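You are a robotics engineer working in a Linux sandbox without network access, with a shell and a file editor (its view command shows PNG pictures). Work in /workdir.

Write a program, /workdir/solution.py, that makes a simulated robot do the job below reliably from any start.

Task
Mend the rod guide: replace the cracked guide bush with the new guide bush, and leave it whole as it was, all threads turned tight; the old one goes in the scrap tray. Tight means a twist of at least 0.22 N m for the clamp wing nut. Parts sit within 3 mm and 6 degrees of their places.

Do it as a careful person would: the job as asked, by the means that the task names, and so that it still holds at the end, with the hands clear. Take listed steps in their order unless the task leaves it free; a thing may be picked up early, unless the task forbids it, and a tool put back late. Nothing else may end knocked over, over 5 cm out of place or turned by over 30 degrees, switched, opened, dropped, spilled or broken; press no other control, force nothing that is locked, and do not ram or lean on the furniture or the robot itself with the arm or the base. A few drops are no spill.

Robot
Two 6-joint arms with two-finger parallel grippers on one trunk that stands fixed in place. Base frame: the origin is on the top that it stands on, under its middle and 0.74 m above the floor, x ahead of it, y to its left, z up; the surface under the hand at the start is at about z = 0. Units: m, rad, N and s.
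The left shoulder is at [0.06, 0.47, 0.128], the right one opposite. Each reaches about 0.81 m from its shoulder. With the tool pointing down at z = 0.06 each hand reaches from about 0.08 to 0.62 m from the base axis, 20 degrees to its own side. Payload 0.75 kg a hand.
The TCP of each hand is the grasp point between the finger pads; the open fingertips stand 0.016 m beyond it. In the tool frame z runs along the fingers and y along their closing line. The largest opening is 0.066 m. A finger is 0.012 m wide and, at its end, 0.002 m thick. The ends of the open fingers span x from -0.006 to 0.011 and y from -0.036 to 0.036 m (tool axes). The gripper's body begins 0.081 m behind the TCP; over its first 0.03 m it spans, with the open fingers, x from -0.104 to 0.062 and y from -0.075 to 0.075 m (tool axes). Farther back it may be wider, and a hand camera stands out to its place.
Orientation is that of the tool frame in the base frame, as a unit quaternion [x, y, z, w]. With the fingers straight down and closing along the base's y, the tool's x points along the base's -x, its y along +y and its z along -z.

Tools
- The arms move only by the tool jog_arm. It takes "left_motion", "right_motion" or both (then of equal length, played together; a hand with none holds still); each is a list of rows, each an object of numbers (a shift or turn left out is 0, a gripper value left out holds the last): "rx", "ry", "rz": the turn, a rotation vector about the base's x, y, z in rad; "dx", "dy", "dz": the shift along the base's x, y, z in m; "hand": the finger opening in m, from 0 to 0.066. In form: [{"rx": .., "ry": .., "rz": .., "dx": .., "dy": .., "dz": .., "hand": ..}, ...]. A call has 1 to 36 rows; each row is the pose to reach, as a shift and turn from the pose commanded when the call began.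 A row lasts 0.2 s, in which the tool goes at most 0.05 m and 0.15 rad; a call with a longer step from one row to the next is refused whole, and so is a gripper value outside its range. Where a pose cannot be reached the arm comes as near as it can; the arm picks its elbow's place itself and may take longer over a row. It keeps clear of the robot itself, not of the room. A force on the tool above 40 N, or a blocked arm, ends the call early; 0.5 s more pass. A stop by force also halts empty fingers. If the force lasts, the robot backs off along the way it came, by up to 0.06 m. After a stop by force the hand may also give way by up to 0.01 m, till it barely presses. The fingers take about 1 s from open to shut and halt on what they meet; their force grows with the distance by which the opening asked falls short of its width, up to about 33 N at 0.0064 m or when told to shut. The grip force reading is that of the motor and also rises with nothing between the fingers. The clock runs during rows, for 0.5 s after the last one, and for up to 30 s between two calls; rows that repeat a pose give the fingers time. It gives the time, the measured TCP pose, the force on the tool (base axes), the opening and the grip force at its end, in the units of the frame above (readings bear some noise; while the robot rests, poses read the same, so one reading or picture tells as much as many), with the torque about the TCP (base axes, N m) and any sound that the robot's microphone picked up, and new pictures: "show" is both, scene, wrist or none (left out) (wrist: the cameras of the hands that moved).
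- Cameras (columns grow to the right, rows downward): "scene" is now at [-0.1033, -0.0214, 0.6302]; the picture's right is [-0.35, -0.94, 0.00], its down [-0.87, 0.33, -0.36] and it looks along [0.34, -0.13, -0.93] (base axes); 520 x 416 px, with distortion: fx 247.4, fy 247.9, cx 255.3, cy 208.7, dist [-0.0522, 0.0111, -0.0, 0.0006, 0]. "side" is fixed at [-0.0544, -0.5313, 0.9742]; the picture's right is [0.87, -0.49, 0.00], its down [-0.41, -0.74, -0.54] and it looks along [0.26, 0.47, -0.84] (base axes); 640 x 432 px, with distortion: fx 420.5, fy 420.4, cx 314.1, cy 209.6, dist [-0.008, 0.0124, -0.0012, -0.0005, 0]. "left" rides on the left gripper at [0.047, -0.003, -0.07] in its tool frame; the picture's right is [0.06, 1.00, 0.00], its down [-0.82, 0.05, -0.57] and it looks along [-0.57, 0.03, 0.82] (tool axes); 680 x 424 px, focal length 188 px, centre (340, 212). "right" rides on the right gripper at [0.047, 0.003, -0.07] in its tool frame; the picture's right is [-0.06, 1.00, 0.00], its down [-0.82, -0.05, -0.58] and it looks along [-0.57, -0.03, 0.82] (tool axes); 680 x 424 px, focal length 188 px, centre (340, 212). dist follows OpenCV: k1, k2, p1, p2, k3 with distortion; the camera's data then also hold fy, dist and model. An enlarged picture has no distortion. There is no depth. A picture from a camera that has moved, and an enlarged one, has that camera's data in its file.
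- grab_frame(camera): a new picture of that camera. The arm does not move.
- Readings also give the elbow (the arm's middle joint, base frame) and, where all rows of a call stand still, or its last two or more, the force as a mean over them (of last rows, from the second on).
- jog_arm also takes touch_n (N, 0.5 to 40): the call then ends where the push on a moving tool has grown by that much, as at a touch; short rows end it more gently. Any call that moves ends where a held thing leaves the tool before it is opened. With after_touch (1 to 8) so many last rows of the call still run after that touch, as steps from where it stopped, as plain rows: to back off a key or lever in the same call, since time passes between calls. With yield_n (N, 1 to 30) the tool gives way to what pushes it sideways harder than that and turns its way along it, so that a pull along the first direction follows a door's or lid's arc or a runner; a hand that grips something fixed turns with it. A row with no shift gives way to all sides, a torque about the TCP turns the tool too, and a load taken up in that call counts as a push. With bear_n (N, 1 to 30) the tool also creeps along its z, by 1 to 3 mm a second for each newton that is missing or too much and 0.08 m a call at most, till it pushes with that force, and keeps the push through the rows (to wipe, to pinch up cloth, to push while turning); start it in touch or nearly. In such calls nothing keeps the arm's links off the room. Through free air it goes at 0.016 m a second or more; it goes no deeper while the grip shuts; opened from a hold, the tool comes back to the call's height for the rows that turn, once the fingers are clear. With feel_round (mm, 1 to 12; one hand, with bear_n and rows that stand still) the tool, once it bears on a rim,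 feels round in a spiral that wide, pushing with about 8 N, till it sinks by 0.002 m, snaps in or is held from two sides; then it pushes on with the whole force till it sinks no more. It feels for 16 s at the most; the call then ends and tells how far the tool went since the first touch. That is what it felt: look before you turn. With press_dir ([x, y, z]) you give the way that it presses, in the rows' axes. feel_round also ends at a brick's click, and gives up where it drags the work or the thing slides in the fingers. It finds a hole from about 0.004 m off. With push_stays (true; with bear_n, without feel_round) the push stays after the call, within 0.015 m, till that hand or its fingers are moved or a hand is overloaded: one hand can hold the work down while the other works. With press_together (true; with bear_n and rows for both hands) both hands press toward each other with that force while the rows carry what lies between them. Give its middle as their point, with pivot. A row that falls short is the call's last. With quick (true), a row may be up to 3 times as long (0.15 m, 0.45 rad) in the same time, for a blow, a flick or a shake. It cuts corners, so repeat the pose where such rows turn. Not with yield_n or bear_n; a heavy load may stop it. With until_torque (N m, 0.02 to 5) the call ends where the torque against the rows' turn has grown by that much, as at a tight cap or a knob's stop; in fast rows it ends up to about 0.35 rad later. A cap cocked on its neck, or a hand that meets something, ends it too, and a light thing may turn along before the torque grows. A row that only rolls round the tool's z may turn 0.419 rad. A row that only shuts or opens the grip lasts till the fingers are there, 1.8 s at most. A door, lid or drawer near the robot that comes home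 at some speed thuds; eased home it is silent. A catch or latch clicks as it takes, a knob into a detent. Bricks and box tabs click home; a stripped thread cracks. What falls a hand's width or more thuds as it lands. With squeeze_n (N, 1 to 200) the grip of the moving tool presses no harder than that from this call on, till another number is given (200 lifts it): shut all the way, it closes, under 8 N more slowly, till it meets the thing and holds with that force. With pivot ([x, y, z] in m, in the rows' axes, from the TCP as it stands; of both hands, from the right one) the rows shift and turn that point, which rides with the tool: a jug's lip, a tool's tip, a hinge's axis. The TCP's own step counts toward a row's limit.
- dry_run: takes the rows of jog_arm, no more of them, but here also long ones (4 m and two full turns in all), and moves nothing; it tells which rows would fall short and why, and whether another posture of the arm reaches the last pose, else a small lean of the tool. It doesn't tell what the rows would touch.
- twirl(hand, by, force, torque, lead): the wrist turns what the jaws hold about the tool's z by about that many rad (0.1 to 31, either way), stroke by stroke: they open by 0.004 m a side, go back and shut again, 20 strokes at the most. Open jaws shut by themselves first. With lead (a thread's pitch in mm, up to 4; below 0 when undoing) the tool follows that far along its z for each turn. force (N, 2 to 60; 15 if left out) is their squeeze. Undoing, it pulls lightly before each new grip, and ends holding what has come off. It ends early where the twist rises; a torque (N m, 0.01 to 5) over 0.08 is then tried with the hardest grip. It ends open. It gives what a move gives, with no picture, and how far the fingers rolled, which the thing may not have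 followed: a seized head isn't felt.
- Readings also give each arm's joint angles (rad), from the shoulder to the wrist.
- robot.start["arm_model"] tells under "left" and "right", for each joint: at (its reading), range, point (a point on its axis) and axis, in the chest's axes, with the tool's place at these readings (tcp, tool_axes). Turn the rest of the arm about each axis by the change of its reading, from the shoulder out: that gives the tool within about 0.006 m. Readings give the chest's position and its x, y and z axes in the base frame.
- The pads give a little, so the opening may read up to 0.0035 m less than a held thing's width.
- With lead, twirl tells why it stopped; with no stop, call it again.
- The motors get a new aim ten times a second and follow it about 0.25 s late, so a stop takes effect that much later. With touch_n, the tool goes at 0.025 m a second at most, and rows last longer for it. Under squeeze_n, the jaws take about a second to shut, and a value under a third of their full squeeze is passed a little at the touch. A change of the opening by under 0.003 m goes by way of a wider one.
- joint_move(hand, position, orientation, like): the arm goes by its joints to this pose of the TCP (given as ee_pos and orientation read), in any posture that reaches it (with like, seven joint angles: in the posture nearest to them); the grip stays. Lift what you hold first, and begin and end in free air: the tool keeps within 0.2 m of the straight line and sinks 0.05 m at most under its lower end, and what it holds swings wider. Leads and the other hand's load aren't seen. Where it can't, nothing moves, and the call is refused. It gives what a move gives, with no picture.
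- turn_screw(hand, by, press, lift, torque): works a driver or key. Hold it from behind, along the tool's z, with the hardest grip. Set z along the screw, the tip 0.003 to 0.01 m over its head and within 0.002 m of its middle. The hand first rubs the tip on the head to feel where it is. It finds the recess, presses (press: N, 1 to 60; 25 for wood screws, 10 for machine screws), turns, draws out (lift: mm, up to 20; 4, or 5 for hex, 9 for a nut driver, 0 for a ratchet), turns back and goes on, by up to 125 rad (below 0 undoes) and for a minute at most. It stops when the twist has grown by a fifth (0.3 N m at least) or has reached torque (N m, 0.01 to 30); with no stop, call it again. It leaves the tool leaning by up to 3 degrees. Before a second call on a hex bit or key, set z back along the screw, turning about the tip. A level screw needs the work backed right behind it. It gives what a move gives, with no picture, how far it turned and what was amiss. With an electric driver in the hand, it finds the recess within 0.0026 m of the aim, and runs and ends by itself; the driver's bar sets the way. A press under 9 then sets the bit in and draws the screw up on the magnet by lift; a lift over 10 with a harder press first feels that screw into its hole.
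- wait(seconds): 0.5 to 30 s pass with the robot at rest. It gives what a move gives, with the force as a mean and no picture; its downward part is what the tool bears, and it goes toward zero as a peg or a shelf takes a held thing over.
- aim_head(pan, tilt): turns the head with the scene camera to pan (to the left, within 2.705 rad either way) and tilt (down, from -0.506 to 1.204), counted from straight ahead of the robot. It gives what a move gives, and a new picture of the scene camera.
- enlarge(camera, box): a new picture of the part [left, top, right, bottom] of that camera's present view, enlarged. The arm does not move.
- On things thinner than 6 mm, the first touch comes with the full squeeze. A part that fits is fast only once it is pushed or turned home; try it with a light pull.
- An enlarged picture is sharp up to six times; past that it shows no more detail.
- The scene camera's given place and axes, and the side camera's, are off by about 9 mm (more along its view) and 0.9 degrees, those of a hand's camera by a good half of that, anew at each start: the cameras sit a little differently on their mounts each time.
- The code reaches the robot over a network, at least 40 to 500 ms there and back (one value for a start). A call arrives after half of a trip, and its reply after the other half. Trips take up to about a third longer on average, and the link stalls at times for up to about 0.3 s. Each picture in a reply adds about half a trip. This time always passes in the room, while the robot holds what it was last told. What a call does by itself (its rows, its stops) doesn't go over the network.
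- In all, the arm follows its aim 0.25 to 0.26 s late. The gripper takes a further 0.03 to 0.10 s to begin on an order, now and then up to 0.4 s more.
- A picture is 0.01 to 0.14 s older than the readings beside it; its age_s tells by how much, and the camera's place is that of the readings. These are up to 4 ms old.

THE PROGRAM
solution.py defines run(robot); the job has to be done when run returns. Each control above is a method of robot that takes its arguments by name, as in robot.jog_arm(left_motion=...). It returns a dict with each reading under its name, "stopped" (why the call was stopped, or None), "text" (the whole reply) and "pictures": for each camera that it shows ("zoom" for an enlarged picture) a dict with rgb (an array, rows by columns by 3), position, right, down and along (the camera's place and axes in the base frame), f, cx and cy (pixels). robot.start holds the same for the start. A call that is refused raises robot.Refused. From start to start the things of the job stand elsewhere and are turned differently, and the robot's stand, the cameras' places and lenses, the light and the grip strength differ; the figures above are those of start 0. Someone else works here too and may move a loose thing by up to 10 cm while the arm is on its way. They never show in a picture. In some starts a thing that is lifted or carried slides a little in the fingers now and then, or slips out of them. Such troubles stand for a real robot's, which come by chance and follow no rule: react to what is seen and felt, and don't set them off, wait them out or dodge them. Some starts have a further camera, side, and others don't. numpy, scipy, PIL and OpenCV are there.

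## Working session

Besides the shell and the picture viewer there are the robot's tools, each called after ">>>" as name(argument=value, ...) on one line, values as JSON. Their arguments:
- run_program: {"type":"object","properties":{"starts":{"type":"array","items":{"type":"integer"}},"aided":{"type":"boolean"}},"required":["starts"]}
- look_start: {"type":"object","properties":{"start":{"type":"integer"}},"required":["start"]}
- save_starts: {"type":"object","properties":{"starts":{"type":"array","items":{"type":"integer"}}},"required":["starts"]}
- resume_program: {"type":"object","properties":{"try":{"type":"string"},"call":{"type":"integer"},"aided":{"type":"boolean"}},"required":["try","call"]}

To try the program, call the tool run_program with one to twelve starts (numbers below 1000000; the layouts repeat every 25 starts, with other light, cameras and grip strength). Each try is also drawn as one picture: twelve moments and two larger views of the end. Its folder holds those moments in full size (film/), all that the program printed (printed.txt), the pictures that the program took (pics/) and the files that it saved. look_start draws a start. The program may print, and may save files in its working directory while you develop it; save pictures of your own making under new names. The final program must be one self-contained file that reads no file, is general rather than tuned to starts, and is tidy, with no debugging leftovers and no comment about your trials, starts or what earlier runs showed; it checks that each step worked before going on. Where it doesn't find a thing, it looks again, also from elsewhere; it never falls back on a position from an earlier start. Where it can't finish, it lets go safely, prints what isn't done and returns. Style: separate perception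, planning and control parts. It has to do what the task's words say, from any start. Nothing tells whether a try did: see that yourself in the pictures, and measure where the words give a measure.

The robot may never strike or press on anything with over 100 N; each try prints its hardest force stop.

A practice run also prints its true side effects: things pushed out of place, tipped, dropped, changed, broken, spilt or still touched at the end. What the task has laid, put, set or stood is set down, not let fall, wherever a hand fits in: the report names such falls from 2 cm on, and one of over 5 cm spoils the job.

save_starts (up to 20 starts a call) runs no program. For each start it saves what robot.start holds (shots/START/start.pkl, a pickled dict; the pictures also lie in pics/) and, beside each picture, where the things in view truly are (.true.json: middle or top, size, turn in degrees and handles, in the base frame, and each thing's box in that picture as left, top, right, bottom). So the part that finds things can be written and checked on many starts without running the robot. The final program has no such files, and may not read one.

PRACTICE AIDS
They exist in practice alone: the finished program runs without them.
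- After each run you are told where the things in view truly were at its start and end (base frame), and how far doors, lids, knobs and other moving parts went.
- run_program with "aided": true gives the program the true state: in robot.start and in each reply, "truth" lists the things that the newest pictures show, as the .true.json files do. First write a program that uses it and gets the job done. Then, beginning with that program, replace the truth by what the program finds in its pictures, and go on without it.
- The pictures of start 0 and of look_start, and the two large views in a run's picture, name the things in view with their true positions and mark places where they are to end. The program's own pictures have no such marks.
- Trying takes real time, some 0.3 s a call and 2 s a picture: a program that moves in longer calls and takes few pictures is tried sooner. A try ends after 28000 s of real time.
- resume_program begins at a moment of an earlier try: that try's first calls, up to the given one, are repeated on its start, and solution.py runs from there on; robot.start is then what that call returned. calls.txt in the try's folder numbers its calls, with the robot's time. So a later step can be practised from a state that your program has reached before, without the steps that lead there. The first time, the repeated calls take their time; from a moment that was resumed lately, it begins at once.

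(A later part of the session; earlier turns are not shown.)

```bash
cd /workdir && ls && ls src && wc -l src/*
```

```text
ana.py
ana2.py
ana3.py
ana4.py
ana5.py
ana6.py
ana7.py
ana8.py
ana9.py
build.py
bundle.py
calib_finger.py
calib_model.py
col.py
dev1.py
dev2.py
dev_common.py
ds.py
ed.py
errmodel.py
fake.py
gauge.py
lib.py
logview.py
mont.py
nutfit.py
pics
rect.py
replay.py
runs
shots
solution.py
src
start0
tl.sh
tmp
tsurvey.py
a_geom.py
b_shapes.py
c_models.py
d_view.py
e_sight.py
f_bench.py
g_chain.py
h_estimate.py
i_plan.py
k_arm.py
l_hand.py
m_skills.py
n_job.py
   85 src/a_geom.py
  167 src/b_shapes.py
  138 src/c_models.py
  220 src/d_view.py
  115 src/e_sight.py
  146 src/f_bench.py
   49 src/g_chain.py
   68 src/h_estimate.py
  147 src/i_plan.py
  140 src/k_arm.py
  169 src/l_hand.py
  331 src/m_skills.py
  165 src/n_job.py
 1940 total
```

```bash
cd /workdir && cat src/a_* src/b_* src/c_*
```

```text
import cv2
import numpy as np
from scipy.spatial.transform import Rotation

MM = 0.001
DEG = np.pi / 180
X, Y, Z = np.eye(3)


# ----------------------------------------------------------------------------
# Geometry: poses are 4 x 4 matrices
# ----------------------------------------------------------------------------

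def pose(position=(0, 0, 0), rotation=None):
    T = np.eye(4)
    T[:3, 3] = position
    if rotation is not None:
        T[:3, :3] = rotation
    return T


def turn(vector):
    return Rotation.from_rotvec(np.asarray(vector, float)).as_matrix()


def turn_vector(rotation):
    return Rotation.from_matrix(rotation[:3, :3]).as_rotvec()


def flat_pose(x, y, z=0.0, yaw=0.0):
    return pose((x, y, z), turn(Z * yaw))


def raised(T, height):
    return pose(Z * height) @ T


def inv(T):
    R = T[:3, :3].T
    return pose(-R @ T[:3, 3], R)


def apply(T, points):
    return np.asarray(points, float) @ T[:3, :3].T + T[:3, 3]


def nudge(step):
    """Small motion (shift, turn) as a pose."""
    return pose(step[:3], turn(step[3:]))


def difference(A, B):
    """The motion (shift, turn) in the axes of A that leads from A to B."""
    D = inv(A) @ B
    return np.r_[D[:3, 3], turn_vector(D)]


def unit(v):
    v = np.asarray(v, float)
    return v / np.maximum(np.linalg.norm(v, axis=-1, keepdims=True), 1e-12)


def norm(v):
    return float(np.linalg.norm(v))


def wrap(angle, period=2 * np.pi):
    return (angle + period / 2) % period - period / 2


def heading(vector):
    return float(np.arctan2(vector[1], vector[0]))


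def pointing_down(yaw):
    """Tool axes with the fingers straight down and the tool's x at this heading."""
    c, s = np.cos(yaw), np.sin(yaw)
    return np.array([[c, s, 0], [s, -c, 0], [0, 0, -1.0]])


def between(a, b):
    """The least rotation that takes direction a to direction b."""
    axis = np.cross(unit(a), unit(b))
    return turn(unit(axis) * np.arctan2(norm(axis), unit(a) @ unit(b)))


# ----------------------------------------------------------------------------
# Shapes: each gives its edges as seen from an eye, and tells what it hides
# ----------------------------------------------------------------------------

SKIN = 0.35 * MM


def line_points(a, b, step):
    a, b = np.asarray(a, float), np.asarray(b, float)
    n = max(1, int(round(norm(b - a) / step)))
    t = (np.arange(n) + 0.5)[:, None] / n
    return a + t * (b - a), np.tile(unit(b - a), (n, 1))


def ring_points(centre, axis, radius, step):
    u = unit(np.cross(axis, X if abs(axis[0]) < 0.9 else Y))
    v = np.cross(axis, u)
    n = max(10, int(2 * np.pi * radius / step))
    a = (np.arange(n) + 0.5)[:, None] * 2 * np.pi / n
    return centre + radius * (np.cos(a) * u + np.sin(a) * v), np.cos(a) * v - np.sin(a) * u


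def joined(pieces):
    pieces = list(pieces)
    if not pieces:
        return np.zeros((0, 3)), np.zeros((0, 3))
    return np.vstack([p for p, _ in pieces]), np.vstack([t for _, t in pieces])


class Lines:
    """Free edges that hide nothing."""

    def __init__(self, segments):
        self.segments = [(np.asarray(a, float), np.asarray(b, float)) for a, b in segments]

    def edges(self, eye, step):
        return joined(line_points(a, b, step) for a, b in self.segments)

    def hides(self, eye, points):
        return np.zeros(len(points), bool)


class Prism(Lines):
    """A convex outline, drawn out along a vector. A rounded one shows only the ribs on its silhouette."""

    def __init__(self, outline, along, rounded=False, drawn=True):
        low = np.asarray(outline, float)
        along = np.asarray(along, float)
        high = low + along
        following = np.roll(low, -1, axis=0)
        super().__init__(list(zip(low, following)) + list(zip(high, following + along)))
        self.ribs, self.rounded, self.drawn = list(zip(low, high)), rounded, drawn
        normals = np.vstack([unit(np.cross(following - low, along)), unit(along), unit(along)])
        anchors = np.vstack([low, low[0], high[0]])
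        middle = low.mean(0) + along / 2
        self.normals = normals * np.sign(((anchors - middle) * normals).sum(1))[:, None]
        self.offsets = (self.normals * anchors).sum(1) - SKIN

    def edges(self, eye, step):
        facing = (self.normals @ eye > self.offsets)[:-2]
        ribs = [rib for k, rib in enumerate(self.ribs) if facing[k] != facing[k - 1] or not self.rounded]
        return joined(line_points(a, b, step) for a, b in (self.segments + ribs) * self.drawn)

    def hides(self, eye, points):
        slope = (points - eye) @ self.normals.T
        slope = np.where(np.abs(slope) < 1e-12, 1e-12, slope)
        t = (self.offsets - self.normals @ eye) / slope
        enter = np.where(slope < 0, t, 0).max(1)
        leave = np.where(slope > 0, t, 1).min(1)
        return np.maximum(enter, 0) < np.minimum(leave, 1)


def box(x, y, z, drawn=True):
    corners = [(x[0], y[0], z[0]), (x[1], y[0], z[0]), (x[1], y[1], z[0]), (x[0], y[1], z[0])]
    return Prism(corners, (0, 0, z[1] - z[0]), drawn=drawn)


class Cylinder:
    """A cylinder from a to b, whose radius may shrink by taper on the way."""

    def __init__(self, a, b, radius, rims=(True, True), taper=0.0):
        self.a, self.b = np.asarray(a, float), np.asarray(b, float)
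        self.radii, self.radius, self.rims = (radius, radius - taper), radius - taper, rims
        self.axis, self.length = unit(self.b - self.a), norm(self.b - self.a)

    def edges(self, eye, step):
        pieces = [ring_points(c, self.axis, r, step)
                  for c, r, shown in zip((self.a, self.b), self.radii, self.rims) if shown]
        out = eye - self.a - self.axis * ((eye - self.a) @ self.axis)
        if norm(out) > 1.5 * self.radius:
            c = self.radius / norm(out)
            for side in (-1, 1):
                n = c * unit(out) + side * np.sqrt(1 - c * c) * np.cross(self.axis, unit(out))
                pieces.append(line_points(self.a + self.radii[0] * n, self.b + self.radii[1] * n, step))
        return joined(pieces)

    def hides(self, eye, points):
        o, d = eye - self.a, points - eye
        oa, da = o @ self.axis, d @ self.axis
        op, dp = o - oa * self.axis, d - da[:, None] * self.axis
        A, B = (dp * dp).sum(1) + 1e-15, dp @ op
        root = B * B - A * (op @ op - (self.radius - SKIN) ** 2)
        half = np.sqrt(np.maximum(root, 0))
        da = np.where(np.abs(da) < 1e-12, 1e-12, da)
        t0, t1 = (SKIN - oa) / da, (self.length - SKIN - oa) / da
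        enter = np.maximum(np.maximum((-B - half) / A, np.minimum(t0, t1)), 0)
        leave = np.minimum(np.minimum((-B + half) / A, np.maximum(t0, t1)), 1)
        return (root > 0) & (enter < leave)


class Ring(Lines):
    """A circular edge that hides nothing."""

    def __init__(self, centre, axis, radius):
        self.centre, self.axis, self.radius = np.asarray(centre, float), axis, radius

    def edges(self, eye, step):
        return ring_points(self.centre, self.axis, self.radius, step)


class Ball:
    def __init__(self, centre, radius):
        self.centre, self.radius = np.asarray(centre, float), radius

    def edges(self, eye, step):
        c = min(self.radius / norm(eye - self.centre), 0.99)
        axis = unit(eye - self.centre)
        return ring_points(self.centre + axis * c * self.radius, axis, self.radius * np.sqrt(1 - c * c), step)

    def hides(self, eye, points):
        d = points - eye
        t = np.clip(d @ (self.centre - eye) / (d * d).sum(1), 0, 1)
        return np.linalg.norm(eye + t[:, None] * d - self.centre, axis=1) < self.radius - SKIN


class Body:
    """Shapes that move as one."""

    def __init__(self, *shapes):
        self.shapes = shapes

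    def edges(self, eye, step):
        return joined(s.edges(eye, step) for s in self.shapes)

    def hides(self, eye, points):
        hidden = np.zeros(len(points), bool)
        for s in self.shapes:
            hidden |= s.hides(eye, points)
        return hidden


class Placed:
    """A body at a pose, itself usable as a shape."""

    def __init__(self, body, T, drawn=True):
        self.body, self.T, self.back, self.drawn = body, T, inv(T), drawn

    def edges(self, eye, step):
        if not self.drawn:
            return joined([])
        points, tangents = self.body.edges(apply(self.back, eye), step)
        return apply(self.T, points), tangents @ self.T[:3, :3].T

    def hides(self, eye, points):
        return self.body.hides(apply(self.back, eye), apply(self.back, points))



# ----------------------------------------------------------------------------
# Models. The guide's frame: origin under the plate's middle, x along the rod to its knob
# ----------------------------------------------------------------------------

def mm(*values):
    return np.array(values, float) * MM


PLATE_TOP = 12 * MM
ROD_HEIGHT = 42 * MM
CLAMP_TOP = 59 * MM
STUD_TOP = 77.5 * MM
TRAY_FLOOR = 4 * MM
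SADDLE = mm(-40, 0, 42)
STUDS = (mm(-40, -42, 0), mm(-40, 42, 0))
HUB_RADIUS = 8.85 * MM
HUB_HEIGHT = 12.8 * MM
BUSH_LENGTH = 35 * MM
BUSH_RADIUS = 17 * MM
KNOB = mm(103, 0, 0)
KNOB_RADIUS = 11 * MM


def base_model():
    rim = [((6, 26), (82, 26)), ((-54, 58), (-24, 58))]
    shapes = [
        box(mm(-100, 100), mm(-65, 65), mm(0, 12)),
        Lines([(mm(a[0], s * a[1], 18), mm(b[0], s * b[1], 18)) for a, b in rim for s in (-1, 1)]),
        Lines([(mm(92.3, -15, 18), mm(92.3, 15, 18)), (mm(-63, -45, 18), mm(-63, 45, 18))]),
        box(mm(42.6, 64.3), mm(-16, 16), mm(18, 57.7)),
        box(mm(-52, -28), mm(-54, 54), mm(18, 28), drawn=False),
    ]
    for s in (-1, 1):
        corners = [mm(-52, s * 14, 42), mm(-52, s * 54, 42), mm(-28, s * 54, 42), mm(-28, s * 14, 42)]
        shapes += [
            box(mm(-52, -28), np.sort(mm(s * 14, s * 54)), mm(18, 42), drawn=False),
            Lines(list(zip(corners, corners[1:])) + [(c, c - mm(0, 0, 24)) for c in corners[1:3]]),
            Cylinder(mm(-40, s * 42, 42), mm(-40, s * 42, STUD_TOP / MM), 4 * MM, rims=(False, True)),
        ]
    return Body(*shapes)


def nut_model():
    """Origin in the middle of the underside, wings along x."""
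    wing = [(8.4, 4.1), (17.8, 9), (20.15, 20), (19.4, 22.4), (16.8, 24), (12.6, 24.2), (10.35, 22.5), (7.2, 12.8)]
    wings = [Prism([mm(s * x, -1.9, z) for x, z in wing], mm(0, 3.8, 0), rounded=True) for s in (-1, 1)]
    hub = Cylinder(np.zeros(3), Z * HUB_HEIGHT, HUB_RADIUS, taper=0.3 * MM)
    return Body(hub, Ring(Z * HUB_HEIGHT, Z, 5.15 * MM), *wings)


def clamp_model():
    """Origin in the middle of the underside, long side along y."""
    arch = [(-13.5 * np.cos(a), 13.5 * np.sin(a)) for a in np.linspace(0, np.pi, 7)]
    underside = [(-54, 0), *arch, (54, 0)]
    outline = [*underside, (54, 17), (-54, 17), (-54, 0)]
    edges = [(mm(x, *a), mm(x, *b)) for x in (-12, 12) for a, b in zip(outline, outline[1:])]
    edges += [(mm(-12, s * y, z), mm(12, s * y, z)) for s in (-1, 1) for y, z in ((13.5, 0), (54, 0), (54, 17))]
    slices = [Prism([mm(-12, *p) for p in (a, b, (b[0], 17), (a[0], 17))], mm(24, 0, 0), drawn=False)
              for a, b in zip(underside, underside[1:])]
    holes = [Ring(mm(0, y, z), Z, 5 * MM) for y in (-42, 42) for z in (0, 17)]
    return Body(Lines(edges), *slices, *holes)


def bush_model():
    """Origin in the middle, bore along x."""
    flanges = [Cylinder(mm(s * 12.9, 0, 0), X * s * BUSH_LENGTH / 2, BUSH_RADIUS) for s in (-1, 1)]
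    return Body(Cylinder(mm(-12.9, 0, 0), mm(12.9, 0, 0), 13 * MM, rims=(False, False)), *flanges)


def rod_model():
    """Origin on the rod's axis, over the plate's middle when the rod is at its place."""
    return Body(
        Cylinder(mm(-77, 0, 0), mm(72.5, 0, 0), 7 * MM, rims=(False, False)),
        Cylinder(mm(72.5, 0, 0), mm(77.7, 0, 0), 11 * MM),
        Cylinder(mm(77.7, 0, 0), mm(94, 0, 0), 5 * MM, rims=(False, False)),
        Ball(KNOB, KNOB_RADIUS))


def tray_model():
    """Origin in the middle of the underside."""
    edges = [(mm(r, -r, z), mm(r, r, z)) for r, z in ((65.5, 0), (65.5, 29.5), (61.5, TRAY_FLOOR / MM))]
    wall = Body(box(mm(61.5, 65.5), mm(-65.5, 65.5), mm(0, 29.5), drawn=False), Lines(edges))
    return Body(*[Placed(wall, flat_pose(0, 0, 0, k * np.pi / 2)) for k in range(4)])


class Kind:
    """A sort of thing: its shape, how it looks, and the quarter turns by which it may have tumbled."""

    def __init__(self, body, middle, radius, tumbles=(), colour=None, period=np.pi, round_about_x=False):
        self.body, self.middle, self.radius = body, middle, radius
        self.tumbles, self.colour, self.period, self.round_about_x = tumbles, colour, period, round_about_x
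        self.points = body.edges(np.ones(3), 3 * MM)[0]

    def resting(self, rotation):
        """The pose at which the thing, so turned, touches the table with its middle over the origin."""
        x, y, _ = rotation @ self.middle
        return pose((-x, -y, -(self.points @ rotation[2]).min()), rotation)


BASE = Kind(base_model(), mm(0, 0, 12), 0.11, colour="blue", period=2 * np.pi)
TRAY = Kind(tray_model(), mm(0, 0, 15), 0.08, colour="red", period=np.pi / 2)
ROD = Kind(rod_model(), mm(60, 0, 0), 0.06, round_about_x=True)
BUSH = Kind(bush_model(), mm(0, 0, 0), 0.022, [0 * Y, Y], "yellow", round_about_x=True)
OLD_BUSH = Kind(bush_model(), mm(0, 0, 0), 0.022, BUSH.tumbles, round_about_x=True)
CLAMP = Kind(clamp_model(), mm(0, 0, 8.5), 0.056, [0 * Y, Y, 2 * Y])
NUT = Kind(nut_model(), mm(0, 0, 12), 0.022, [0 * X, X, X])

FINGER_END = 16 * MM
FULL_OPENING = 66 * MM


def finger_edges(opening):
    """The straight edges of both fingers that the hand's camera sees, in the tool's frame."""
    segments = []
    for s in (-1, 1):
        corners = mm((-1.05, -0.1, 16), (8.75, 0, 16.1), (-21.3, 5.65, -40), (8.75, 1.6, 16.1), (14.8, 15.1, -14))
        near, far, root, back, ridge = (corners + Y * opening / 2) * (1, s, 1)
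        for a, b, first, last in ((near, far, 0.12, 0.88), (near, root, 0.03, 0.9), (back, ridge, 0.05, 0.9)):
            segments.append((a + first * (b - a), a + last * (b - a)))
    return Body(Lines(segments))


def finger_skin(opening):
    """Points all over the fingers' outsides."""
    sections = ((16, -1, 9, 2), (6, -5, 11, 6), (-4, -8, 13, 11), (-14, -12, 15, 15), (-26, -16, 19, 34), (-38, -21, 23, 46))
    return np.array([mm(x, 0, z) + s * Y * (opening / 2 + y * MM) for z, left, right, thick in sections
                     for x in np.linspace(left, right, 3) for y in np.linspace(0, thick, 3) for s in (-1, 1)])


def finger_hulls(opening):
    """Points whose convex hulls cover the fingers."""
    tip = mm((-1.4, 0, 16), (8.4, 0, 16), (8.4, 1.6, 16), (14.3, 15.1, -14), (14.3, 3, -14),
             (-27, 7, -54), (-27, 34, -54), (20, 34, -54), (20, 7, -54))
    root = mm((14.3, 15.1, -14), (14.3, 3, -14), (19, 34, -22), (23, 48, -38), (24, 52, -58), (24, 7, -58),
              (-27, 7, -58), (-27, 52, -58))
    return [(part + Y * opening / 2) * (1, s, 1) for part in (tip, root) for s in (-1, 1)]
```

```bash
cd /workdir && cat src/d_* src/e_*
```

```text
# ----------------------------------------------------------------------------
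# Perception: pictures, and fitting a body's edges to them
# ----------------------------------------------------------------------------

class View:
    """One picture, free of distortion, with its camera's pose."""

    def __init__(self, picture):
        rgb = np.ascontiguousarray(picture["rgb"])
        self.f, self.centre = float(picture["f"]), np.array([picture["cx"], picture["cy"]]) - 0.5
        if picture.get("dist") is not None:
            cx, cy = self.centre
            given = np.array([[self.f, 0, cx], [0, picture.get("fy", self.f), cy], [0, 0, 1]])
            wanted = np.array([[self.f, 0, cx], [0, self.f, cy], [0, 0, 1]])
            rgb = cv2.undistort(rgb, given, np.asarray(picture["dist"], float), None, wanted)
        axes = np.column_stack([picture["right"], picture["down"], picture["along"]])
        self.camera = pose(picture["position"], Rotation.from_matrix(axes).as_matrix())
        self.rgb = rgb
        self.size = np.array(rgb.shape[1::-1])
        self.smooth = cv2.GaussianBlur(rgb.astype(np.float32), (0, 0), 0.6)
        self.blocked = np.zeros(rgb.shape[:2], np.uint8)
        self._slopes = {}

    def project(self, points):
        points = np.asarray(points, float)
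        return points[..., :2] / np.maximum(points[..., 2:], 1e-4) * self.f + self.centre

    def rays(self, pixels):
        flat = (np.asarray(pixels, float) - self.centre) / self.f
        return np.concatenate([flat, np.ones(flat.shape[:-1] + (1,))], axis=-1)

    def pixels(self, points):
        """Where points of the room show."""
        return self.project(apply(inv(self.camera), points))

    def on_level(self, pixel, height):
        """Where a pixel's ray meets a level plane."""
        ray = self.camera[:3, :3] @ self.rays(pixel)
        return self.camera[:3, 3] + ray * (height - self.camera[2, 3]) / min(ray[2], -1e-6)

    def scale(self, point):
        """Pixels per metre at a point of the room."""
        return self.f / max(apply(inv(self.camera), point)[2], 0.02)

    def frame(self, camera, point, radius):
        """The box to enlarge so that a ball round this point fills it, with the camera at that pose."""
        point = apply(inv(camera), point)
        half = self.size / 2 * np.clip(2 * radius * self.f / max(point[2], 0.02) / self.size[1], 0.2, 1)
        middle = np.clip(self.project(point), half, self.size - half)
        return [int(round(v)) for v in (*(middle - half), *(middle + half))]

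    def sample(self, image, pixels):
        pixels = np.asarray(pixels, np.float32)
        return cv2.remap(image, pixels[..., 0], pixels[..., 1], cv2.INTER_LINEAR,
                         borderMode=cv2.BORDER_REPLICATE)

    def free(self, pixels, margin=3):
        inside = ((pixels >= margin) & (pixels < self.size - 1 - margin)).all(-1)
        at = np.clip(np.round(pixels), 0, self.size - 1).astype(int)
        return inside & (self.blocked[at[..., 1], at[..., 0]] == 0)

    def edge_maps(self, blur):
        """For eight directions of the edge's normal, how near each pixel is to such an edge."""
        if blur not in self._slopes:
            image = cv2.GaussianBlur(self.smooth, (0, 0), 0.8)
            gx, gy = cv2.Sobel(image, -1, 1, 0) / 8, cv2.Sobel(image, -1, 0, 1) / 8
            xx, yy, xy = (gx * gx).sum(2), (gy * gy).sum(2), (gx * gy).sum(2)
            direction = 0.5 * np.arctan2(2 * xy, xx - yy)
            strength = np.sqrt(xx + yy) / (6 + 0.06 * image.mean(2))
            strength = np.clip(2 * strength - 0.5, 0, 1) * (self.blocked == 0)
            disc = cv2.getStructuringElement(cv2.MORPH_ELLIPSE, (2 * (blur // 2) + 1,) * 2)
            maps = []
            for k in range(8):
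                near = np.exp(-(wrap(direction - k * np.pi / 8, np.pi) / 0.33) ** 2)
                spread = cv2.dilate((strength * near).astype(np.float32), disc)
                maps.append(cv2.GaussianBlur(spread, (0, 0), 0.4 * blur + 0.3))
            self._slopes[blur] = np.array(maps)
        return self._slopes[blur]


class Outline:
    """The edge points of a body that a view shows, with the body at pose T in the camera's axes."""

    def __init__(self, view, body, T, others=(), spacing=4.0):
        eye = inv(T)[:3, 3]
        step = max(spacing * norm(eye) / view.f, 0.5 * MM)
        points, tangents = body.edges(eye, step)
        keep = (apply(T, points)[:, 2] > 0.015) & view.free(view.project(apply(T, points)))
        points, tangents = points[keep], tangents[keep]
        keep = np.abs((unit(points - eye) * tangents).sum(1)) < 0.93
        for shape in (body, *others):
            keep &= ~shape.hides(eye, points)
        self.view, self.points, self.tangents = view, points[keep], tangents[keep]

    def keep(self, chosen):
        self.points, self.tangents = self.points[chosen], self.tangents[chosen]

    def at(self, T):
        """Pixels of the points and the edges' normals there."""
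        pixels = self.view.project(apply(T, self.points))
        along = unit(self.view.project(apply(T, self.points + 1e-4 * self.tangents)) - pixels)
        return pixels, np.column_stack([-along[:, 1], along[:, 0]])

    def score(self, T, blur):
        """Mean edge evidence under the outline, 0 to 1."""
        if len(self.points) == 0:
            return 0.0
        pixels, normals = self.at(T)
        bins = np.round(np.arctan2(normals[:, 1], normals[:, 0]) * 8 / np.pi).astype(int) % 8
        at = np.clip(np.round(pixels), 0, self.view.size - 1).astype(int)
        return float(self.view.edge_maps(blur)[bins, at[:, 1], at[:, 0]].mean())

    def best_shift(self, T, reach, stride, blur):
        """The shift in pixels under which the outline finds most evidence, and that evidence."""
        pixels, normals = self.at(T)
        bins = np.round(np.arctan2(normals[:, 1], normals[:, 0]) * 8 / np.pi).astype(int) % 8
        steps = np.arange(-(reach // stride), reach // stride + 1) * stride
        at = np.round(pixels).astype(int)
        columns = np.clip(at[:, 0, None, None] + steps[None, None, :], 0, self.view.size[0] - 1)
        rows = np.clip(at[:, 1, None, None] + steps[None, :, None], 0, self.view.size[1] - 1)
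        evidence = self.view.edge_maps(blur)[bins[:, None, None], rows, columns].mean(0)
        row, column = np.unravel_index(evidence.argmax(), evidence.shape)
        return np.array([steps[column], steps[row]], float), float(evidence.max())

    def search(self, T, reach):
        """Looks along each normal for an edge: its pixel, the normal and a weight (0 if none)."""
        view = self.view
        pixels, normals = self.at(T)
        offsets = np.arange(-reach - 1.5, reach + 1.6, 0.5)
        line = pixels[:, None] + offsets[None, :, None] * normals[:, None]
        along = np.column_stack([normals[:, 1], -normals[:, 0]])[:, None]
        profile = sum(view.sample(view.smooth, line + k * along) for k in (-1.5, 0, 1.5)) / 3
        slope = np.linalg.norm(profile[:, 2:] - profile[:, :-2], axis=2)
        left, middle, right = slope[:, :-2], slope[:, 1:-1], slope[:, 2:]
        strength = middle / (5 + 0.05 * profile[:, 2:-2].mean(2))
        peak = (middle > left) & (middle >= right) & (strength > 0.45) & view.free(line[:, 2:-2], 1)
        offsets = offsets[2:-2]
        merit = peak * np.minimum(strength, 2.5) * np.exp(-0.5 * (offsets / (0.7 * reach)) ** 2)
        rows, best = np.arange(len(pixels)), merit.argmax(1)
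        a, b, c = left[rows, best], middle[rows, best], right[rows, best]
        found = offsets[best] + 0.25 * (a - c) / np.minimum(a - 2 * b + c, -1e-6) * peak[rows, best]
        weight = peak[rows, best] * np.minimum(strength[rows, best] / 1.5, 1)
        return pixels + found[:, None] * normals, normals, weight

    def misfit(self, T, targets, normals):
        """Distances from the found edges in pixels, and their change with a small motion of the body."""
        q = apply(T, self.points)
        residual = ((self.view.project(q) - targets) * normals).sum(1)
        gradient = np.column_stack([normals, -(normals * q[:, :2]).sum(1) / q[:, 2]]) * self.view.f / q[:, 2:]
        gradient = gradient @ T[:3, :3]
        return residual, np.hstack([gradient, np.cross(self.points, gradient)])


class Fit:
    """Result of fitting: the body's pose, the share and count of edge points met, and how sure the pose is."""

    def __init__(self, T, share=0.0, count=0, information=None):
        self.T, self.share, self.count = T, share, count
        self.merit = share * count / (count + 8)
        self.information = np.zeros((6, 6)) if information is None else information


def spread_of(shift, height, tilt, yaw):
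    """How far a pose may be off, from millimetres and degrees."""
    return np.r_[shift * MM, shift * MM, height * MM, tilt * DEG, tilt * DEG, yaw * DEG]


def refine(view, body, start, spread, others, reaches=(8, 6, 4, 3, 2), spacing=3.0):
    """Fits the body's pose in the room to the picture's edges; others may hide it."""
    turned = np.kron(np.eye(2), start[:3, :3])
    stiffness = turned.T @ np.diag(1 / spread ** 2) @ turned
    T = prior = inv(view.camera) @ start
    coarseness = float(np.clip(0.25 * MM * view.scale(start[:3, 3]), 1, 2))
    for reach in np.array(reaches) * coarseness:
        outline = Outline(view, body, T, [Placed(others, inv(view.camera @ T))], spacing)
        if len(outline.points) < 12:
            return Fit(start)
        targets, normals, weight = outline.search(T, reach)
        for scale in (0.6 * reach, 0.4 * reach, 0.25 * reach):
            residual, jacobian = outline.misfit(T, targets, normals)
            w = weight / (1 + (residual / scale) ** 2) ** 2 / max(1.0, 0.5 * reach) ** 2
            information = jacobian.T @ (w[:, None] * jacobian)
            pull = jacobian.T @ (w * residual) + stiffness @ difference(prior, T)
            T = T @ nudge(-np.linalg.solve(information + stiffness, pull))
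    met = (weight > 0) & (np.abs(outline.misfit(T, targets, normals)[0]) < coarseness)
    return Fit(view.camera @ T, float(met.mean()), int(met.sum()), information)


def slid_home(view, body, middle, trials, reach):
    """Slides each trial pose level, by up to this reach, to where its outline suits best. The best come first."""
    scale, ranked = view.scale(apply(trials[0], middle)), []
    blur, pixels = int(np.clip(1.2 * MM * scale, 5, 11)), int(np.ceil(reach * scale))
    for trial in trials:
        centre, T = apply(trial, middle), inv(view.camera) @ trial
        outline = Outline(view, body, T, spacing=blur + 1)
        if len(outline.points) > 15:
            shift, evidence = outline.best_shift(T, pixels, max(blur // 2, 2 + pixels // 35), blur)
            slid = pose(view.on_level(view.pixels(centre) + shift, centre[2]) - centre) @ trial
            ranked.append((evidence * (1 - 1 / np.sqrt(len(outline.points))), slid))
    return [trial for _, trial in sorted(ranked, key=lambda pair: -pair[0])]


def best_fit(view, body, middle, trials, reach, spread, others, count=6):
    """Refines the trial poses that suit the picture best, and keeps the best outcome."""
    fits = [refine(view, body, trial, spread, others, (10, 7, 5, 4, 3, 2), 4.0)
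            for trial in slid_home(view, body, middle, trials, reach)[:count]]
    return max(fits, key=lambda fit: fit.merit, default=Fit(trials[0]))


def turned_about(T, point, vector):
    """Pose T turned about a point of its own, by a rotation vector in the room's axes."""
    centre, R = apply(T, point), turn(vector)
    return pose(centre - R @ centre, R) @ T


def scattered(T, middle, spread, count):
    """Poses strewn round T in height and turn."""
    steps = np.random.default_rng(count).normal(size=(count, 4)) * spread[2:]
    return [pose(Z * step[0]) @ turned_about(T, middle, step[1:]) for step in steps]


def nominal_mount(side):
    """The hand camera's pose in the tool's frame, as drawn."""
    s = 1 if side == "right" else -1
    axes = np.array([(-0.0596 * s, 0.9982, 0), (-0.8167, -0.0487 * s, -0.5749), (-0.5739, -0.0344 * s, 0.8182)])
    return pose(mm(47.2, 2.8 * s, -69.8), Rotation.from_matrix(axes.T).as_matrix())


def find_mount(side, shots):
    """The hand camera's true pose in the tool's frame, from (view, opening) pairs; None if unsure."""
    drawn = inv(nominal_mount(side))
    view, opening = shots[0]
    candidates = []
    for depth in np.arange(-0.04, 0.041, 0.002):
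        T = pose(Z * depth) @ drawn
        outline = Outline(view, finger_edges(opening), T, spacing=5)
        outline.keep(outline.points[:, 2] > -5 * MM)
        if len(outline.points) > 8:
            shift, evidence = outline.best_shift(T, 45, 2, 3)
            candidates.append((evidence, pose(np.r_[shift * (0.09 + depth) / view.f, 0]) @ T))
    T = max(candidates, key=lambda c: c[0])[1]
    stiffness = np.diag(1 / np.r_[[0.03] * 3, [0.7 * DEG] * 3] ** 2)
    for reach in (10, 7, 5, 3, 2, 2):
        outlines = [Outline(v, finger_edges(w), T, spacing=5) for v, w in shots]
        found = [o.search(T, reach) for o in outlines]
        for scale in (0.6 * reach, 0.3 * reach):
            information, pull, met = stiffness.copy(), stiffness @ difference(drawn, T), []
            for outline, (targets, normals, weight) in zip(outlines, found):
                residual, jacobian = outline.misfit(T, targets, normals)
                w = weight / (1 + (residual / scale) ** 2) ** 2
                information += jacobian.T @ (w[:, None] * jacobian)
                pull += jacobian.T @ (w * residual)
                met += list((weight > 0) & (np.abs(residual) < 1.2))
            T = T @ nudge(-np.linalg.solve(information, pull))
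    return inv(T) if np.mean(met) > 0.7 else None


def block_fingers(view, mount, opening):
    for hull in finger_hulls(opening):
        points = apply(inv(mount), hull)
        points[:, 2] = np.maximum(points[:, 2], 4 * MM)
        cv2.fillConvexPoly(view.blocked, cv2.convexHull(view.project(points).astype(np.int32)), 1)
    view.blocked = cv2.dilate(view.blocked, np.ones((7, 7), np.uint8))


class Plan:
    """A picture laid flat on the table, to pick out colours and free room."""

    CELL = 3 * MM
    POINTS = np.stack(np.meshgrid(np.arange(-0.12, 0.63, CELL), np.arange(-0.51, 0.51, CELL), indexing="ij"), -1)

    def __init__(self, view, height=0.0):
        points = np.dstack([self.POINTS, np.full(self.POINTS.shape[:2], height)])
        pixels = view.pixels(points)
        self.eye, self.points = view.camera[:3, 3], points
        self.seen = view.free(pixels) & (apply(inv(view.camera), points)[..., 2] > 0.02)
        logs = np.log(view.sample(view.smooth, np.clip(pixels, -10, 5000)) + 8)
        self.light, self.red, self.blue = logs[..., 1], logs[..., 0] - logs[..., 1], logs[..., 2] - logs[..., 1]

    def coloured(self, colour):
        masks = {"blue": (self.red < -0.07) & (self.blue > 0.03),
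                 "red": self.red > 0.38,
                 "yellow": (self.blue < -0.95) & (self.red < 0.42)}
        return masks[colour] & self.seen

    def standing_out(self):
        """Where the colour differs from that all round."""
        tones = np.clip(np.dstack([self.light * 40, self.red * 160 + 128, self.blue * 80 + 128]), 0, 255).astype(np.uint8)
        contrast = np.linalg.norm(tones - cv2.medianBlur(tones, 25).astype(float), axis=2)
        return np.clip(contrast / 16 - 0.4, 0, 1) * self.seen

    def covered(self, body):
        """The cells that a body hides, and those next to them."""
        coarse = self.points[::2, ::2]
        hidden = body.hides(self.eye, coarse.reshape(-1, 3)).reshape(coarse.shape[:2])
        hidden = cv2.resize(hidden.astype(np.uint8), self.seen.shape[::-1], interpolation=cv2.INTER_NEAREST)
        return cv2.dilate(hidden, np.ones((5, 5), np.uint8)) > 0

    def bare(self):
        """Where the table's wood shows."""
        woody = self.seen & (self.red > 0.03) & (self.red < 0.35) & (self.blue < -0.2) & (self.blue > -0.7)
        if not woody.any():
            return woody
        red, blue = self.red - np.median(self.red[woody]), self.blue - np.median(self.blue[woody])
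        wood = self.seen & (np.abs(red) < 0.13) & (blue > -0.3) & (blue < 0.15)
        return cv2.medianBlur(wood.astype(np.uint8), 3) > 0

    def patches(self, mask, radius, count):
        """The middles of the patches of about this radius that stand out most from their surroundings."""
        mask = mask.astype(np.float32)
        inner, outer = (cv2.GaussianBlur(mask, (0, 0), k * radius / self.CELL) for k in (0.5, 1.2))
        merit, found = inner - outer, []
        while len(found) < count and merit.max() > 0.06:
            found.append(self.POINTS[np.unravel_index(merit.argmax(), merit.shape)])
            merit[np.linalg.norm(self.POINTS - found[-1], axis=2) < 1.5 * radius] = 0
        return found

    @classmethod
    def depth(cls, mask):
        """How far inside the mask each cell lies; below zero outside it."""
        inside, outside = (cv2.distanceTransform(m.astype(np.uint8), cv2.DIST_L2, 5) for m in (mask, ~mask))
        return np.clip(inside - outside, -1e3, 1e3) * cls.CELL

    @classmethod
    def read(cls, chart, points):
        cells = np.round((np.asarray(points)[..., :2] - cls.POINTS[0, 0]) / cls.CELL).astype(int)
        cells = np.clip(cells, 0, np.array(chart.shape) - 1)
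        return chart[cells[..., 0], cells[..., 1]]

    @classmethod
    def within(cls, T, low, high):
        """The cells under a rectangle in the frame T."""
        local = (cls.POINTS - T[:2, 3]) @ T[:2, :2]
        return ((local > low) & (local < high)).all(-1)
```

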